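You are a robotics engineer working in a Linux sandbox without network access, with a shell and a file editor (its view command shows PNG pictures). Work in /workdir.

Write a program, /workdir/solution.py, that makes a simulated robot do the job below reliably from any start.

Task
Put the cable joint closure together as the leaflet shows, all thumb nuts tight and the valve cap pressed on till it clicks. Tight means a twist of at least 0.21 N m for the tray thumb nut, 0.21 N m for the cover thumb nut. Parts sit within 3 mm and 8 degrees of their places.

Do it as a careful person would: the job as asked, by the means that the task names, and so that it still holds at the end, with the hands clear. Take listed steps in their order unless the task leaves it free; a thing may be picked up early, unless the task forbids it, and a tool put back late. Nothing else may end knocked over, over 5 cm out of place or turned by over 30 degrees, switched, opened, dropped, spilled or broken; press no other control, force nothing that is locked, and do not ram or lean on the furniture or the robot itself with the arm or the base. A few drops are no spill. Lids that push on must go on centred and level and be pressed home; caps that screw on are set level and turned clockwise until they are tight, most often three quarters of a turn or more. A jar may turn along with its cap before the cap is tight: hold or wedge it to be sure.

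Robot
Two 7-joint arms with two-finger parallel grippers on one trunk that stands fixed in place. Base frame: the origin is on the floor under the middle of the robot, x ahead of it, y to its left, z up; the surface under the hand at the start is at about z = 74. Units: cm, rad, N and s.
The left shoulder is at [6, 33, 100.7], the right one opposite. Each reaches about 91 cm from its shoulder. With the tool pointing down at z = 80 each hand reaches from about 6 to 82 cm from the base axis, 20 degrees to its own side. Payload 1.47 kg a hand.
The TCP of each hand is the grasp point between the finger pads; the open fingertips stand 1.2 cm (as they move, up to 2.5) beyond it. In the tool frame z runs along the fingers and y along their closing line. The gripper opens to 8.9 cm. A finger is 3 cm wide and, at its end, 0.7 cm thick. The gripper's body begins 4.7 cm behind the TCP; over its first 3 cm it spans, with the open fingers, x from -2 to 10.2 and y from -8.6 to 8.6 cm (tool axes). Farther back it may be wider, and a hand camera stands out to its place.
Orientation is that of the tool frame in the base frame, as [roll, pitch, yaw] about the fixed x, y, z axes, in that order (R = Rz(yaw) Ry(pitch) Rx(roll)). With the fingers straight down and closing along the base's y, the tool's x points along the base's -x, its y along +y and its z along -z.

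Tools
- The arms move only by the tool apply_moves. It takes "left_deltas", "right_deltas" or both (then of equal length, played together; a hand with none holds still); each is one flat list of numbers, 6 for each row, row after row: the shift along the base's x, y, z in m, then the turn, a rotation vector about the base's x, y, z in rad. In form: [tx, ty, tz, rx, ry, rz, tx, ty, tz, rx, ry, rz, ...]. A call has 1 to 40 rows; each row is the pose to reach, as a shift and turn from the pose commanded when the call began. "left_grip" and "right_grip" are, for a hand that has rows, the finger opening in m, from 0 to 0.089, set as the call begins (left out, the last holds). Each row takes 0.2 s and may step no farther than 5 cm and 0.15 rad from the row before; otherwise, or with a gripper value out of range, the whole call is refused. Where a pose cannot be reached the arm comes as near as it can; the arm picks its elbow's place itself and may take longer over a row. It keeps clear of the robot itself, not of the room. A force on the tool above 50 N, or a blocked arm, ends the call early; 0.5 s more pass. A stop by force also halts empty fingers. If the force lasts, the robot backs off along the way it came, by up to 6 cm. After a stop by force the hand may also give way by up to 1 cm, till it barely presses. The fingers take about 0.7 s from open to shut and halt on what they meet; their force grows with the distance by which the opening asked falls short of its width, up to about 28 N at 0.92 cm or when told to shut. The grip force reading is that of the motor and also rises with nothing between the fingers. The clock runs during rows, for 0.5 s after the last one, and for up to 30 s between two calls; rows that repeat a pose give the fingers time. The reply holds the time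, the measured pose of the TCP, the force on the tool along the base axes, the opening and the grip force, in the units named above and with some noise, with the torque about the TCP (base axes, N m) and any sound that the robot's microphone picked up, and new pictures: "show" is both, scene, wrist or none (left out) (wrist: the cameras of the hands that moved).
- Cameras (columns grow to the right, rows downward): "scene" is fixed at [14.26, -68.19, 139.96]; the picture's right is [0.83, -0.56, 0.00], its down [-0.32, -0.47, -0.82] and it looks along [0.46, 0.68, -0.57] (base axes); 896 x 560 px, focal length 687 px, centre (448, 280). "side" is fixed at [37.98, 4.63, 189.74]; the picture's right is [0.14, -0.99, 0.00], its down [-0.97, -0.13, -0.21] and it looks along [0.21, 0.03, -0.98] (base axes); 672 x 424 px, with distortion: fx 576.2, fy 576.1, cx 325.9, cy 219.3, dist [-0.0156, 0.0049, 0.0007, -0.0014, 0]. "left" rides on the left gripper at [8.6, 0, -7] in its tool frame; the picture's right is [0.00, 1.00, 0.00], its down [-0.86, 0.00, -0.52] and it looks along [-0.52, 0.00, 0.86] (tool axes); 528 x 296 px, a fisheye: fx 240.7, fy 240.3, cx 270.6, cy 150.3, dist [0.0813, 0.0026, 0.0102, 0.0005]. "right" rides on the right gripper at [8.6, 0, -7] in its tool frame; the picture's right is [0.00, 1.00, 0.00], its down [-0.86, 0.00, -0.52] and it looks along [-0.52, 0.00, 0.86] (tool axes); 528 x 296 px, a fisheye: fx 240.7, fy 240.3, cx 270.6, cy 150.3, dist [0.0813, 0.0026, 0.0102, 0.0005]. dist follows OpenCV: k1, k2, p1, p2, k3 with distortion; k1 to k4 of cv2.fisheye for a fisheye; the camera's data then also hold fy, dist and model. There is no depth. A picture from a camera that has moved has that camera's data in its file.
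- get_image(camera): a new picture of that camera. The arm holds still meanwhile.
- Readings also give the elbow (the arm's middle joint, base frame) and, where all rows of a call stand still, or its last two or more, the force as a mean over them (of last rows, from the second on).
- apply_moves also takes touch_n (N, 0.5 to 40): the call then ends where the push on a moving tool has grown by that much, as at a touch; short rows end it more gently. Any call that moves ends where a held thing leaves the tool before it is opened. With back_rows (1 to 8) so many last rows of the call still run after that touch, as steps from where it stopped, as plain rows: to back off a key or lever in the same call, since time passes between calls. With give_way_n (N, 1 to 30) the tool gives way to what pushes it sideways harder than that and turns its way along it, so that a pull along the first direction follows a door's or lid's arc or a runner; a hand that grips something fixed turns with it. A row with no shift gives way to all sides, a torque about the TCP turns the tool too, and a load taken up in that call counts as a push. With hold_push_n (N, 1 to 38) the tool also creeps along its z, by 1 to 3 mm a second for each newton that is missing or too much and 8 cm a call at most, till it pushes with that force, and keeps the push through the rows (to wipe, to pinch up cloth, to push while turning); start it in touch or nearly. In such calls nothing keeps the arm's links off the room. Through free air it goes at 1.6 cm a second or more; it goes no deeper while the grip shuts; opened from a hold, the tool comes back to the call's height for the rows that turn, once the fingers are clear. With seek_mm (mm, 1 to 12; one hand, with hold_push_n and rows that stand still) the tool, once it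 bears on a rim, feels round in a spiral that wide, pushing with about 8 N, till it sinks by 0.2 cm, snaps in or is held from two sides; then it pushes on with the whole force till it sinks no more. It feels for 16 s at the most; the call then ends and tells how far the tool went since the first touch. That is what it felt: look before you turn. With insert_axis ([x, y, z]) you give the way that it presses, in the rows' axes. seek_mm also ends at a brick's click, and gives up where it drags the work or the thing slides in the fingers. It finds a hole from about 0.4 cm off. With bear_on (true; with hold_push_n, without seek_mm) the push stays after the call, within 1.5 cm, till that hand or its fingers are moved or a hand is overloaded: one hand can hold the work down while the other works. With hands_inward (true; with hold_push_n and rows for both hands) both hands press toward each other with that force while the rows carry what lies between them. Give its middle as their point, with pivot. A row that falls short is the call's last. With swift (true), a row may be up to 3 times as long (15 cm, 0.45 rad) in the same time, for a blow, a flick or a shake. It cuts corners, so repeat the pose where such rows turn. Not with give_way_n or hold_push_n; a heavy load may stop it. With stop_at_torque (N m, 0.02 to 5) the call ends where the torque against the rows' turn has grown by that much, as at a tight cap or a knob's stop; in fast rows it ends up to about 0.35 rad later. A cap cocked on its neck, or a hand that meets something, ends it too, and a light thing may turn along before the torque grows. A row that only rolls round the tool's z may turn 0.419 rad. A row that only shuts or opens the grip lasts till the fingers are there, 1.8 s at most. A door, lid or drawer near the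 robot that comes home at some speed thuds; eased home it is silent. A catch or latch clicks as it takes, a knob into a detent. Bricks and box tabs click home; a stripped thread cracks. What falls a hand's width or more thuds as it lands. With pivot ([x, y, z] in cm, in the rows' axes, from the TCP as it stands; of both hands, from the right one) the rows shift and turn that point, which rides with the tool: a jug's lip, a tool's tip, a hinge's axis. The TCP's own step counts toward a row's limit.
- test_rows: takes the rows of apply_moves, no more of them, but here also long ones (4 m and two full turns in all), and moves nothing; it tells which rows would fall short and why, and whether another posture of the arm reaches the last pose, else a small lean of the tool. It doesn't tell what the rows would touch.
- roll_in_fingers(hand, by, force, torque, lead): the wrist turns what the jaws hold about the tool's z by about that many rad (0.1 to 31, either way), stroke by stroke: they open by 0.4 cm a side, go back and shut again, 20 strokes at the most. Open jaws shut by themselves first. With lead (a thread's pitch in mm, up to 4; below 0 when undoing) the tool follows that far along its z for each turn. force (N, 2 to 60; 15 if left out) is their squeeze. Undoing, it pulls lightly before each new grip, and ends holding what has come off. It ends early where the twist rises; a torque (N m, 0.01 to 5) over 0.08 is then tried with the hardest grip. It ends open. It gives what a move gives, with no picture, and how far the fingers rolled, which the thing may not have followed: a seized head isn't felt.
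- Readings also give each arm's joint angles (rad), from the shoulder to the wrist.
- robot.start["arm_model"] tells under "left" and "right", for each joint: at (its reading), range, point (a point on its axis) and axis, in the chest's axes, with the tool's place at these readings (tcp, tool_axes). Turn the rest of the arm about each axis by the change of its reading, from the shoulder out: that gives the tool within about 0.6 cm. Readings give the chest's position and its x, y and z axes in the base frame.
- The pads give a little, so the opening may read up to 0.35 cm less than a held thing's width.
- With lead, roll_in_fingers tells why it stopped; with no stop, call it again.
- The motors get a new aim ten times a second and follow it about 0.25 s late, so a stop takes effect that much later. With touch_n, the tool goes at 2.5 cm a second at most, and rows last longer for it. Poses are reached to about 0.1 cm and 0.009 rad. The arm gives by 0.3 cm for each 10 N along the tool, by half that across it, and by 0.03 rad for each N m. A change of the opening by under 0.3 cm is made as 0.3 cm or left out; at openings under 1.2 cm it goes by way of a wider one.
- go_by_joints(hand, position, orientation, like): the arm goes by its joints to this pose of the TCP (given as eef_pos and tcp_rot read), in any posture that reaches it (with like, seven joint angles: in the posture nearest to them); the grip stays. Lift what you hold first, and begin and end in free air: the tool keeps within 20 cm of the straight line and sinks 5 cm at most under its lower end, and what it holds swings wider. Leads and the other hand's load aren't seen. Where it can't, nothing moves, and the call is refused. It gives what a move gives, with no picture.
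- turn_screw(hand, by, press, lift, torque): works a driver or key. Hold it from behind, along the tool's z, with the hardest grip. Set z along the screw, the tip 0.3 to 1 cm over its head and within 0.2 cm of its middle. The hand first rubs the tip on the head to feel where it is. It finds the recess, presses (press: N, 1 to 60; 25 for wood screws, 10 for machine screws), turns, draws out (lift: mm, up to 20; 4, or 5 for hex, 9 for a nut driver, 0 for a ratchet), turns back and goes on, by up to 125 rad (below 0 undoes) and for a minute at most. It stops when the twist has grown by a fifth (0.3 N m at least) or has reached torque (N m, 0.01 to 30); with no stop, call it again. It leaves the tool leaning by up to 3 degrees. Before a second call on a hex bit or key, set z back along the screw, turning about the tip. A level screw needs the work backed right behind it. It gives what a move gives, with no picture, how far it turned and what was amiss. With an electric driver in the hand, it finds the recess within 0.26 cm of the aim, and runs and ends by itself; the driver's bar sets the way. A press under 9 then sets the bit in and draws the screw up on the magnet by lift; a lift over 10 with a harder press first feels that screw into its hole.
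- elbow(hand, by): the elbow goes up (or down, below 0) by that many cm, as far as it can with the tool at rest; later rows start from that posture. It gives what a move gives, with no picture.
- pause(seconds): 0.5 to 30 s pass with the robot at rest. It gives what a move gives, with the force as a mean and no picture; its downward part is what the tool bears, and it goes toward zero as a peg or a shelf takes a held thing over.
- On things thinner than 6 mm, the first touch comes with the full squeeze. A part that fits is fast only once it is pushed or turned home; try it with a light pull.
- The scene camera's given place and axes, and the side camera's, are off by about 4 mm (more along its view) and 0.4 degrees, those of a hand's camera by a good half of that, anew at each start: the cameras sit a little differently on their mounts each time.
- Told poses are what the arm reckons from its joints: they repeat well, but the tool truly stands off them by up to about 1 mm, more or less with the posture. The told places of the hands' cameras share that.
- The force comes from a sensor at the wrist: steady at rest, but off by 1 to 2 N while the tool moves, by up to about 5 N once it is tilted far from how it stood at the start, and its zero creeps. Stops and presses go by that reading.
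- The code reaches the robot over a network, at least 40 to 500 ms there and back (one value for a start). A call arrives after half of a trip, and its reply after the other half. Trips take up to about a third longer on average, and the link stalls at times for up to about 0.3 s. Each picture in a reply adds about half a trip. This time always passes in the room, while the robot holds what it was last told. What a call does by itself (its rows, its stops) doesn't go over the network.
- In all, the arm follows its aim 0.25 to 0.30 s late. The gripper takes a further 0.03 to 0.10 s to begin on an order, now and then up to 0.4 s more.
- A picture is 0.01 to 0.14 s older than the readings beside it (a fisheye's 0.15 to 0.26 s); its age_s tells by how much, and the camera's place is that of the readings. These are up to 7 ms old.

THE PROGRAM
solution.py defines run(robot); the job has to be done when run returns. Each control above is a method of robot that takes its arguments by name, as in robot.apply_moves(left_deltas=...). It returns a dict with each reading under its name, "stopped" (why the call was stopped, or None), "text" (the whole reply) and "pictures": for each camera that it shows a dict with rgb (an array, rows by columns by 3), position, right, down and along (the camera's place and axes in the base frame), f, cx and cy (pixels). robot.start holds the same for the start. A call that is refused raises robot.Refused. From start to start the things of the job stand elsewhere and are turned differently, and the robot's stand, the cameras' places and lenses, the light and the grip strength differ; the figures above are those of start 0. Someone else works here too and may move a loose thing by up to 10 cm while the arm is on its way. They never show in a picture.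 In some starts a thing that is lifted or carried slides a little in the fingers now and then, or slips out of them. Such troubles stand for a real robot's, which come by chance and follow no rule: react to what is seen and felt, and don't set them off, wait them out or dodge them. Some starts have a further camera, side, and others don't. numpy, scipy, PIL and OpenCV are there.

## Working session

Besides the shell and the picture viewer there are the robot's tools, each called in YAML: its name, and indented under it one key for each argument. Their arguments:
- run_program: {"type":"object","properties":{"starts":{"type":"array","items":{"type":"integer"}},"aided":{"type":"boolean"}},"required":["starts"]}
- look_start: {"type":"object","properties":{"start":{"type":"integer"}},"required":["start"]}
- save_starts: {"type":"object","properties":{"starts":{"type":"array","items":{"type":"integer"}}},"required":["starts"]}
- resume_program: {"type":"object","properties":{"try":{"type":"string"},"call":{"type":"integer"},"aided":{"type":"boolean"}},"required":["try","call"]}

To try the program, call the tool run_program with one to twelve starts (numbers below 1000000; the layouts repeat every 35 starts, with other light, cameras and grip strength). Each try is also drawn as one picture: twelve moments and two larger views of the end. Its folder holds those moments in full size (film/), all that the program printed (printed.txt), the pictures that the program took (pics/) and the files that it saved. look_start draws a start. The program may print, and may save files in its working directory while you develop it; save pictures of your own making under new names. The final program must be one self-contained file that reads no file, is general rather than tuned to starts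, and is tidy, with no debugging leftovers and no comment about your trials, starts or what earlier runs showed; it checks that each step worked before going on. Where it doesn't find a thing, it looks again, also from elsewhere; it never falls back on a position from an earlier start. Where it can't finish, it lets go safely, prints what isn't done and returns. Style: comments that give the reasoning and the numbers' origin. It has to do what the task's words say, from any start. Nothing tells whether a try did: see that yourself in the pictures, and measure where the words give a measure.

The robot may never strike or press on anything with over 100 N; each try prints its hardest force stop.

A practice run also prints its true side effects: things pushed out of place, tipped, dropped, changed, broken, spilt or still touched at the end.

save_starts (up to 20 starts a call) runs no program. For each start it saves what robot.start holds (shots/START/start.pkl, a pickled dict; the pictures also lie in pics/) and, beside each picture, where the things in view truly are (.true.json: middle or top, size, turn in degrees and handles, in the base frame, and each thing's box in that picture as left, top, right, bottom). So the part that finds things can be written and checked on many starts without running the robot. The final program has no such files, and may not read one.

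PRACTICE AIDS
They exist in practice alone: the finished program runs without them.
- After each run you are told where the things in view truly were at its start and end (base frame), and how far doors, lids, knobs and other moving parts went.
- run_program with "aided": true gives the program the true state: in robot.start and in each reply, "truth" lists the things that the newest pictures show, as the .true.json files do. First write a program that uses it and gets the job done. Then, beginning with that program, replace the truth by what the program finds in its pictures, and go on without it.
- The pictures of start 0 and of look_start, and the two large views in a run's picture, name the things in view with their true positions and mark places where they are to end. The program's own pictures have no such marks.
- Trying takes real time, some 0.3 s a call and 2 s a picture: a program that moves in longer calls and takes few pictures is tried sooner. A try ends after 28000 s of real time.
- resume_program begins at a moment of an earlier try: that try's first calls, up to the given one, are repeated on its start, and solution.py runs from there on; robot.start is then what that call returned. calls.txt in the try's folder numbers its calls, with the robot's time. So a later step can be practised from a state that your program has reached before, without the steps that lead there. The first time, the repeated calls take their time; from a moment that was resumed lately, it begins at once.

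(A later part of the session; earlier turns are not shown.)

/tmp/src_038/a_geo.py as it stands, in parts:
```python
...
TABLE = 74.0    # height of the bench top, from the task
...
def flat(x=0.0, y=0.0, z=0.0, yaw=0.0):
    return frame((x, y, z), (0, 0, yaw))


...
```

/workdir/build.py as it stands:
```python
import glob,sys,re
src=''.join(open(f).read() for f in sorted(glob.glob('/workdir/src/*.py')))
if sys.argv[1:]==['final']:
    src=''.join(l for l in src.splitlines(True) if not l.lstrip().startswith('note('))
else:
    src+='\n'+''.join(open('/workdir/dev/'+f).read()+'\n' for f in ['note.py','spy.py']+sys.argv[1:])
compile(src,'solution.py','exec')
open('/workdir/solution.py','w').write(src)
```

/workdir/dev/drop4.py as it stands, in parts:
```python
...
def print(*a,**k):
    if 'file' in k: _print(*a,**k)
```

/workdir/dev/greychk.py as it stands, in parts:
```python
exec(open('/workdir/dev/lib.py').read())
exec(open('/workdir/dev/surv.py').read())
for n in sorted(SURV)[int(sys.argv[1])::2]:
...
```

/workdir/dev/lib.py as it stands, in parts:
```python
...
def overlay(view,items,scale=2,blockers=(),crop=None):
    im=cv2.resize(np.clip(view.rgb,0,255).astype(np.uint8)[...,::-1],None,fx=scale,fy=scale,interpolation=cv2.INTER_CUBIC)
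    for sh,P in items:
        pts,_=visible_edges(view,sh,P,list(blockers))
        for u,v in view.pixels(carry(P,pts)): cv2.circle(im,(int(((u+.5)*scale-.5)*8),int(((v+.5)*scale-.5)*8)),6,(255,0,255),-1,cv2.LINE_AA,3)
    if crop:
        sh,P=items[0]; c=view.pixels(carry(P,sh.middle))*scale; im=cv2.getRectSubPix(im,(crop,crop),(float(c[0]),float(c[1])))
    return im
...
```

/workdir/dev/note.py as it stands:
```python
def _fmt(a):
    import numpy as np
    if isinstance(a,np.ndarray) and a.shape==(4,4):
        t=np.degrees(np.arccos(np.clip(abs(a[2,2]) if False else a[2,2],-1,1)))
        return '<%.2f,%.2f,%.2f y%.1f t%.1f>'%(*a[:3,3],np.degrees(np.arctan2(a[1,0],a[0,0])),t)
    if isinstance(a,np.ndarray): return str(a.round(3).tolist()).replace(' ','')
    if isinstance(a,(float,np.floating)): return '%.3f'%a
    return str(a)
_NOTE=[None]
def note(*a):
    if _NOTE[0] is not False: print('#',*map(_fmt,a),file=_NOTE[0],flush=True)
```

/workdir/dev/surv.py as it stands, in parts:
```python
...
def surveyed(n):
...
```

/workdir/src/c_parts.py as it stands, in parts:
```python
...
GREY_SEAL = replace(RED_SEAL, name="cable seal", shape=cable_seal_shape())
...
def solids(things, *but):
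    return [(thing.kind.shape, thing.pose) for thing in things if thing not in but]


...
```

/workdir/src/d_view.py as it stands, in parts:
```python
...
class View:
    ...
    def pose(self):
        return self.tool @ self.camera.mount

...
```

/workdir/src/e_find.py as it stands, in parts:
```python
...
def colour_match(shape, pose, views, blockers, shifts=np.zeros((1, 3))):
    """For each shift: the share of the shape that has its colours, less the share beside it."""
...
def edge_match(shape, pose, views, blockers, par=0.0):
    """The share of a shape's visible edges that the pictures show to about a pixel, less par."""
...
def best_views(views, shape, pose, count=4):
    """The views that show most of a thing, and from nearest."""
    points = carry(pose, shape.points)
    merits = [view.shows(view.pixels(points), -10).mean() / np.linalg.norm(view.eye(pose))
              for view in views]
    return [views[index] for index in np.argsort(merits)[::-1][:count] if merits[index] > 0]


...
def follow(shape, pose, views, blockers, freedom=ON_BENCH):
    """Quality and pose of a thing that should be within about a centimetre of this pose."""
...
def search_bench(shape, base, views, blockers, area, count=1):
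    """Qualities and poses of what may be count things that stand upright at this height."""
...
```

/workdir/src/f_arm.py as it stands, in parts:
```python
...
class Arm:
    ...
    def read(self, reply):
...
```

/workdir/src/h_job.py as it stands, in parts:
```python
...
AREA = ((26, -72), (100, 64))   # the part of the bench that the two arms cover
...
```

```bash
cd /workdir && cat dev/lib.py | head -30; cat > /tmp/g2.py <<'EOF'
exec(open('/workdir/dev/lib.py').read())
exec(open('/workdir/dev/surv.py').read())
for n in (30,32,28,14):
    V,S=surveyed(n); kind=GREY_SEAL
    old=[t for t in S if t.kind is kind]; bl=solids([t for t in S if t.kind is not kind])
    found=sorted(search_bench(kind.shape,TABLE+kind.stand,V,bl,AREA,2),key=first,reverse=True)
    yaw=lambda p: round(np.degrees(np.arctan2(p[1,0],p[0,0])))
    print(n,[(round(float(s),2),p[:2,3].round(2).tolist(),yaw(p)) for s,p in found[:3]])
    for t in old:
        s,p=follow(kind.shape,t.pose,V,bl); near=best_views(V,kind.shape,p)
        print('   old',t.pose[:2,3].round(2),yaw(t.pose),round(s,2),colour_match(kind.shape,p,near,bl).round(2),round(edge_match(kind.shape,p,near,bl),2))
EOF
python3 /tmp/g2.py | grep -v '^#'; grep -n "def cable_seal_shape" -A22 src/c_parts.py; grep -n "def seal_shape" -A16 src/c_parts.py
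```

```text
import glob,pickle,sys,json,os,time
sys.path.insert(0,'/workdir')
exec(open('/workdir/dev/note.py').read())
for f in sorted(glob.glob('/workdir/src/*.py')): exec(compile(open(f).read(),f,'exec'))
from mont import mont
np.set_printoptions(precision=3,suppress=True,linewidth=170)
def toolpose(st,h): return frame(st[h+'_eef_pos'],Rotation.from_euler('xyz',st[h+'_tcp_rot']).as_rotvec())
def loadlog(r):
    if os.path.exists(f'/workdir/runs/{r}/log.pkl'): return pickle.load(open(f'/workdir/runs/{r}/log.pkl','rb'))
    L=[]
    with open(f'/workdir/runs/{r}/log.pks','rb') as f:
        try:
            while True: L.append(pickle.load(f))
        except (EOFError,pickle.UnpicklingError): return L
def mkviews(L,cams=None):
    cams={} if cams is None else cams; V=[]
    for e in L:
        h=e['cam']
        if h not in('left','right'): continue
        T=toolpose(e['state'],h)
        if h not in cams: cams[h]=Camera(e['pic'],T)
        V.append(View(e['pic']['rgb'],cams[h],T,e['state'][h+'_width']))
    return V
def overlay(view,items,scale=2,blockers=(),crop=None):
    im=cv2.resize(np.clip(view.rgb,0,255).astype(np.uint8)[...,::-1],None,fx=scale,fy=scale,interpolation=cv2.INTER_CUBIC)
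    for sh,P in items:
        pts,_=visible_edges(view,sh,P,list(blockers))
        for u,v in view.pixels(carry(P,pts)): cv2.circle(im,(int(((u+.5)*scale-.5)*8),int(((v+.5)*scale-.5)*8)),6,(255,0,255),-1,cv2.LINE_AA,3)
    if crop:
        sh,P=items[0]; c=view.pixels(carry(P,sh.middle))*scale; im=cv2.getRectSubPix(im,(crop,crop),(float(c[0]),float(c[1])))
30 [(0.73, [44.26, 3.49], 61), (0.59, [41.41, -44.16], 35), (0.53, [73.36, -0.47], -63)]
   old [44.26  3.49] 61 0.73 [0.74] 0.72
   old [73.51 -0.54] -67 0.53 [0.42] 0.66
32 [(0.63, [70.28, 2.18], -96), (0.59, [74.3, 9.78], -1), (0.57, [49.93, -20.01], -91)]
   old [70.27  2.18] -96 0.63 [0.6] 0.67
   old [74.16  9.86] 3 0.61 [0.61] 0.61
28 [(0.64, [52.27, -20.37], 60), (0.61, [65.85, -16.8], 9), (0.54, [43.61, -16.02], 42)]
   old [ 52.27 -20.36] 60 0.64 [0.62] 0.66
   old [ 65.85 -16.79] 9 0.61 [0.53] 0.71
14 [(0.68, [76.53, 15.87], -3), (0.62, [60.5, 17.78], 20), (0.46, [84.59, 13.14], -95)]
   old [76.55 15.86] -4 0.68 [0.65] 0.71
   old [60.5  17.78] 20 0.63 [0.63] 0.62
71:def cable_seal_shape():
72-    """The grey seals have a black membrane on either side."""
73-    shape = seal_shape("grey", "lit grey")
74-    for x in both(1.05):
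75-        shape.circle(x, 0, 1.7, 0.68, axis=0)
76-    return shape
77-
78-
79-def lid_shape(colour="white", height=0.4):
80-    shape = Shape(0.25, colour)
81-    shape.box(both(7.0), both(2.7), (0, height), "pale" if colour == "white" else colour)
82-    for x, radius in ((-5.5, 0.48), (0, 0.41), (5.5, 0.48)):
83-        shape.circle(x, 0, 0, radius)
84-        shape.circle(x, 0, height, radius)
85-    return shape
86-
87-
88-def tray_shape(colour):
89-    """A thicker lid, with two pockets of seven white sleeves each."""
90-    shape = lid_shape(colour, TRAY_HEIGHT)
91-    top = shape.face(TRAY_HEIGHT)
92-    for side in (-1, 1):
93-        shape.block((side * 1.0, side * 4.6), both(2.1), (0.5, TRAY_HEIGHT + 0.001), "any")
51:def seal_shape(colour, lit=None):
52-    """An H in plan, with a foot that is chamfered by about 1.5 mm and has two grooves."""
53-    shape = Shape(0.15, lit or colour)
54-    shape.block(both(1.0), both(1.2), (0.3, 3.38), colour)
55-    shape.block(both(0.88), both(1.15), (0, 0.3), colour)
56-    foot = shape.face(0)
57-    for side in (-1, 1):
58-        shape.block((side * 0.56, side * 1.0), both(1.57), (0.3, 3.38), colour)
59-        shape.block((side * 0.68, side * 0.88), both(1.45), (0, 0.3), colour)
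60-        shape.line((side * 0.88, -1.45, 0), (side * 0.88, 1.45, 0))
61-        shape.line((-0.6, side * 1.15, 0), (0.6, side * 1.15, 0))
62-        foot.line((side * 0.57, -1, 0), (side * 0.57, 1, 0))
63-    half = [(1.0, 1.57), (0.56, 1.57), (0.56, 1.2), (-0.56, 1.2), (-0.56, 1.57), (-1.0, 1.57)]
64-    outline = half + [(-x, -y) for x, y in half]
65-    shape.loop(outline, 3.38)
66-    for corner in outline:
67-        shape.line((*corner, 0.4), (*corner, 3.38))
```

```bash
cd /workdir && sed "s#/workdir/src/#/tmp/src_038/#" dev/lib.py > /tmp/lib038.py && sed "s#/workdir/dev/lib.py#/tmp/lib038.py#" /tmp/g2.py > /tmp/g3.py && python3 /tmp/g3.py | grep -v '^#'; cat > /tmp/g4.py <<'EOF'
exec(open('/workdir/dev/lib.py').read())
exec(open('/workdir/dev/surv.py').read())
V,S=surveyed(30); kind=GREY_SEAL
t=[t for t in S if t.kind is kind][1]
ims=[]
for v in best_views(V,kind.shape,t.pose):
    ims.append(overlay(v,[(kind.shape,t.pose)],6,crop=300))
for v in best_views(V,kind.shape,flat(41.41,-44.16,TABLE,0.6)):
    ims.append(overlay(v,[(kind.shape,flat(41.41,-44.16,TABLE,0.6))],6,crop=300))
cv2.imwrite('/tmp/o.png',np.vstack([np.hstack(ims[:4]),np.hstack((ims[4:]*4)[:4])]))
EOF
python3 /tmp/g4.py | grep -v '^#'; sed -n 1,138p src/d_view.py
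```

```text
30 [(0.71, [44.26, 3.49], 61), (0.59, [41.41, -44.16], 35), (0.53, [73.37, -0.48], -63)]
   old [44.26  3.49] 61 0.71 [0.71] 0.71
   old [73.51 -0.54] -67 0.52 [0.42] 0.65
32 [(0.63, [70.27, 2.18], -96), (0.59, [74.19, 9.86], 3), (0.56, [49.93, -20.04], -90)]
   old [70.27  2.18] -96 0.63 [0.6] 0.66
   old [74.16  9.86] 3 0.6 [0.61] 0.58
28 [(0.63, [52.27, -20.37], 60), (0.61, [65.85, -16.79], 9), (0.54, [43.62, -15.99], 42)]
   old [ 52.27 -20.36] 60 0.64 [0.63] 0.64
   old [ 65.85 -16.79] 9 0.61 [0.53] 0.71
14 [(0.69, [76.55, 15.87], -4), (0.62, [60.5, 17.78], 20), (0.54, [86.46, 19.33], 34)]
   old [76.55 15.86] -4 0.69 [0.66] 0.72
   old [60.5  17.78] 20 0.62 [0.59] 0.64
# ------------------------------------------------------------------------------------------------
# Pictures
# ------------------------------------------------------------------------------------------------

class Camera:
    """A hand's fisheye camera: its mount on the tool, its lens and its colour balance."""

    def __init__(self, picture, tool):
        axes = np.array([picture["right"], picture["down"], picture["along"]], float).T
        self.mount = inverse(tool) @ frame(picture["position"],
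                                           Rotation.from_matrix(axes).as_rotvec())
        self.focal = np.array([picture["f"], picture["fy"]], float)
        self.centre = np.array([picture["cx"], picture["cy"]], float)
        self.stretch = [*picture["dist"][::-1], 1]
        # Under any colour cast the mat is the bluest thing in view, but for a few small parts.
        colours = np.float32(picture["rgb"]).reshape(-1, 3)
        bluest = np.argsort(-colours[:, 2] / (colours[:, 0] + 10))[:len(colours) // 4]
        self.first_mat = self.mat = np.median(colours[bluest], axis=0)

    def pixels(self, points):
        """Where points, given in the camera's frame, lie in the picture."""
        off_axis = np.hypot(points[..., 0], points[..., 1]) + 1e-9
        angle = np.arctan2(off_axis, points[..., 2])
        scale = angle * np.polyval(self.stretch, np.minimum(angle, 1.4) ** 2) / off_axis
        return points[..., :2] * scale[..., None] * self.focal + self.centre

    def balanced(self, rgb):
        """Hue, saturation and value, scaled so that the mat always comes out the same blue."""
        def scaled(mat):
            return cv2.cvtColor(np.float32(rgb / mat * (0.72, 0.88, 1.0)), cv2.COLOR_RGB2HSV)

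        # The exposure changes from picture to picture, so the mat is measured wherever it shows.
        is_mat = cv2.inRange(scaled(self.first_mat), (179, 0.12, 0.55), (235, 0.5, 9)) > 0
        if is_mat.mean() > 0.1:
            self.mat = np.median(rgb[is_mat], axis=0)
        hsv = scaled(self.mat)
        hsv[..., 0] = (hsv[..., 0] + 30) % 360 - 30
        return hsv


class View:
    """One picture, with the tool's pose and opening when it was taken."""

    def __init__(self, rgb, camera, tool, opening):
        self.rgb = np.asarray(rgb, np.float32)
        self.camera, self.tool = camera, tool
        self.foreground = [(gripper_shape(opening), tool)]
        self.hsv = camera.balanced(cv2.GaussianBlur(self.rgb, (0, 0), 0.6))
        self.masks = np.array([
            np.any([cv2.inRange(self.hsv, *np.array(ranges, float).T) for ranges in shades], axis=0)
            for shades in COLOURS.values()])
        # In the shade of the shell, a seal's upper face is merely a half lighter than all around.
        value = self.hsv[..., 2]
        around = cv2.medianBlur(np.uint8(np.minimum(value, 1) * 255), 101) / 255
        self.masks[UPPER_GREY] &= (value > 1.2 * around) | (around > 0.5)

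    @property
    def pose(self):
        return self.tool @ self.camera.mount

    def eye(self, pose):
        """The camera's place in a thing's frame."""
        return carry(inverse(pose), self.pose[:3, 3])

    def pixels(self, points):
        return self.camera.pixels(carry(inverse(self.pose), points))

    def shows(self, pixels, margin=3):
        size = np.array(self.rgb.shape[1::-1])
        return np.all((pixels >= margin) & (pixels <= size - 1 - margin), axis=-1)

    def unhidden(self, points, blockers):
        """Which points lie behind neither the hand nor any of the (shape, pose) pairs."""
        grown = 0.12    # the models' own uncertainty
        rays = points - self.pose[:3, 3]
        lengths = np.linalg.norm(rays, axis=1)
        free = np.ones(len(points), bool)
        for shape, pose in [*self.foreground, *blockers]:
            middle = carry(pose, shape.middle) - self.pose[:3, 3]
            misses = np.linalg.norm(np.cross(rays, middle), axis=1) / lengths
            near = free & (misses < shape.radius + 0.3)
            if near.any():
                entry = shape.entry(self.eye(pose), carry(inverse(pose), points[near]), grown)
                # What a thing merely rests on or against does not hide it.
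                free[near] = (1 - entry) * lengths[near] < 3 * grown
        return free

    def coloured(self, points, colours):
        """Which points are in the picture, and which of those have their colour (an index)."""
        pixels = np.rint(self.pixels(points)).astype(int)
        shown = self.shows(pixels)
        return shown, shown & self.masks[colours, pixels[..., 1] * shown, pixels[..., 0] * shown]


def sample(image, pixels):
    """Interpolated values of an image at a two-dimensional array of pixels."""
    return cv2.remap(image, pixels.astype(np.float32), None, cv2.INTER_CUBIC,
                     borderMode=cv2.BORDER_REPLICATE)


def visible_edges(view, shape, pose, blockers):
    """Model points and picture normals of the edges that stand free in a view."""
    eye = view.eye(pose)
    points, tangents = shape.edges(eye)
    pixels = view.pixels(carry(pose, points))
    # An edge that points at the camera has no direction in the picture.
    keep = view.shows(pixels) & (np.abs((unit(points - eye) * tangents).sum(1)) < 0.96)
    keep[keep] = shape.entry(eye, points[keep], -0.004) > 1
    keep[keep] = view.unhidden(carry(pose, points[keep]), blockers)
    points, tangents, pixels = points[keep], tangents[keep], pixels[keep]
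    # An inner edge within 3 pixels of the outline would be taken for the (stronger) outline.
    pixel = np.linalg.norm(points - eye, axis=1, keepdims=True) / view.camera.focal[0]
    across = unit(np.cross(points - eye, tangents)) * pixel
    beside = np.vstack([points + k * across for k in (-3, -0.1, 0.1, 3)])
    solid = np.isfinite(shape.entry(eye, beside)).reshape(4, -1)
    keep = ~(solid[1] & solid[2]) | (solid[0] & solid[3])
    along = unit(view.pixels(carry(pose, points + 0.01 * tangents)) - pixels)
    return points[keep], np.c_[-along[:, 1], along[:, 0]][keep]


def nearest_edges(view, pixels, normals, reach):
    """How far along each normal the picture's best edge lies (pixels), and how clear it is."""
    steps = np.arange(-reach - 1, reach + 1.01, 0.5)
    across = pixels[:, None] + steps[:, None] * normals[:, None]
    along = normals[:, None, ::-1] * (0.6, -0.6)
    colours = (sample(view.rgb, across + along) + sample(view.rgb, across - along)) / 2
    slope = np.linalg.norm(colours[:, 2:] - colours[:, :-2], axis=2)
    before, here, after = slope[:, :-2], slope[:, 1:-1], slope[:, 2:]
    steps = steps[2:-2]
    is_peak = here >= np.maximum(before, after)
    merit = np.sqrt(here) * np.exp(-0.5 * (steps / reach) ** 2) * is_peak
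    best = np.arange(len(pixels)), merit.argmax(1)
    bend = np.minimum(before[best] - 2 * here[best] + after[best], -1e-6)
    offsets = steps[best[1]] + np.clip(0.25 * (before[best] - after[best]) / bend, -0.5, 0.5)
    # Grain makes slopes of up to about 6 grey levels a pixel; from 26 on an edge is plain.
    return offsets, np.clip((here[best] - 6) / 20, 0, 1) * (merit[best] > 0)
```

View /tmp/o.png

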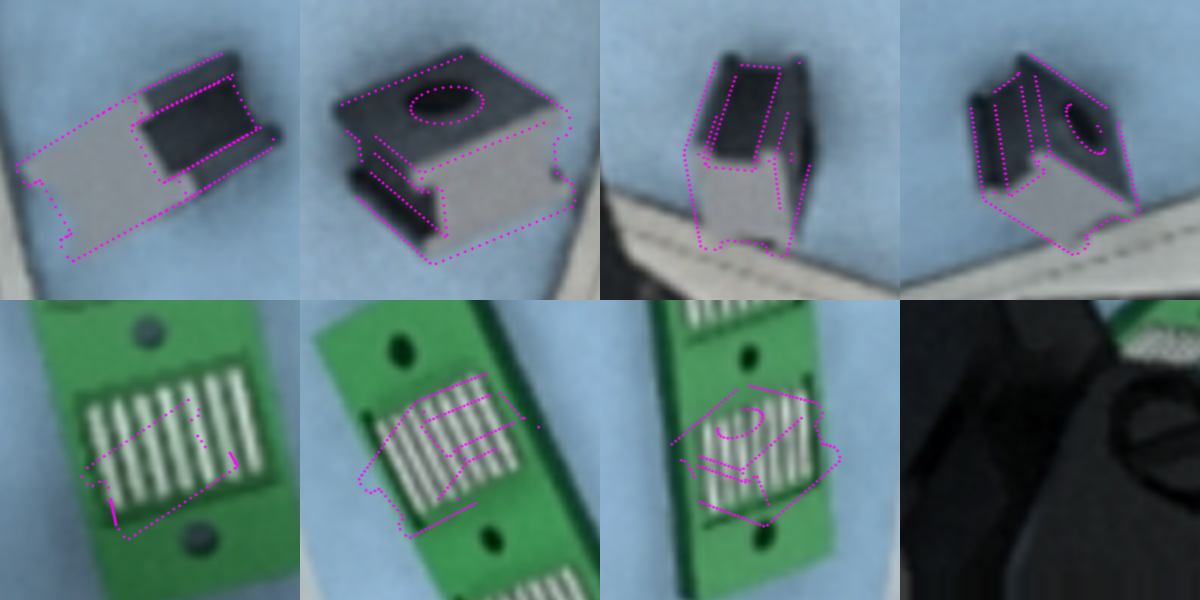

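```bash
cd /workdir && python3 build.py && rm -rf /tmp/src_039 && cp -r src /tmp/src_039
```

```text
(no output)
```

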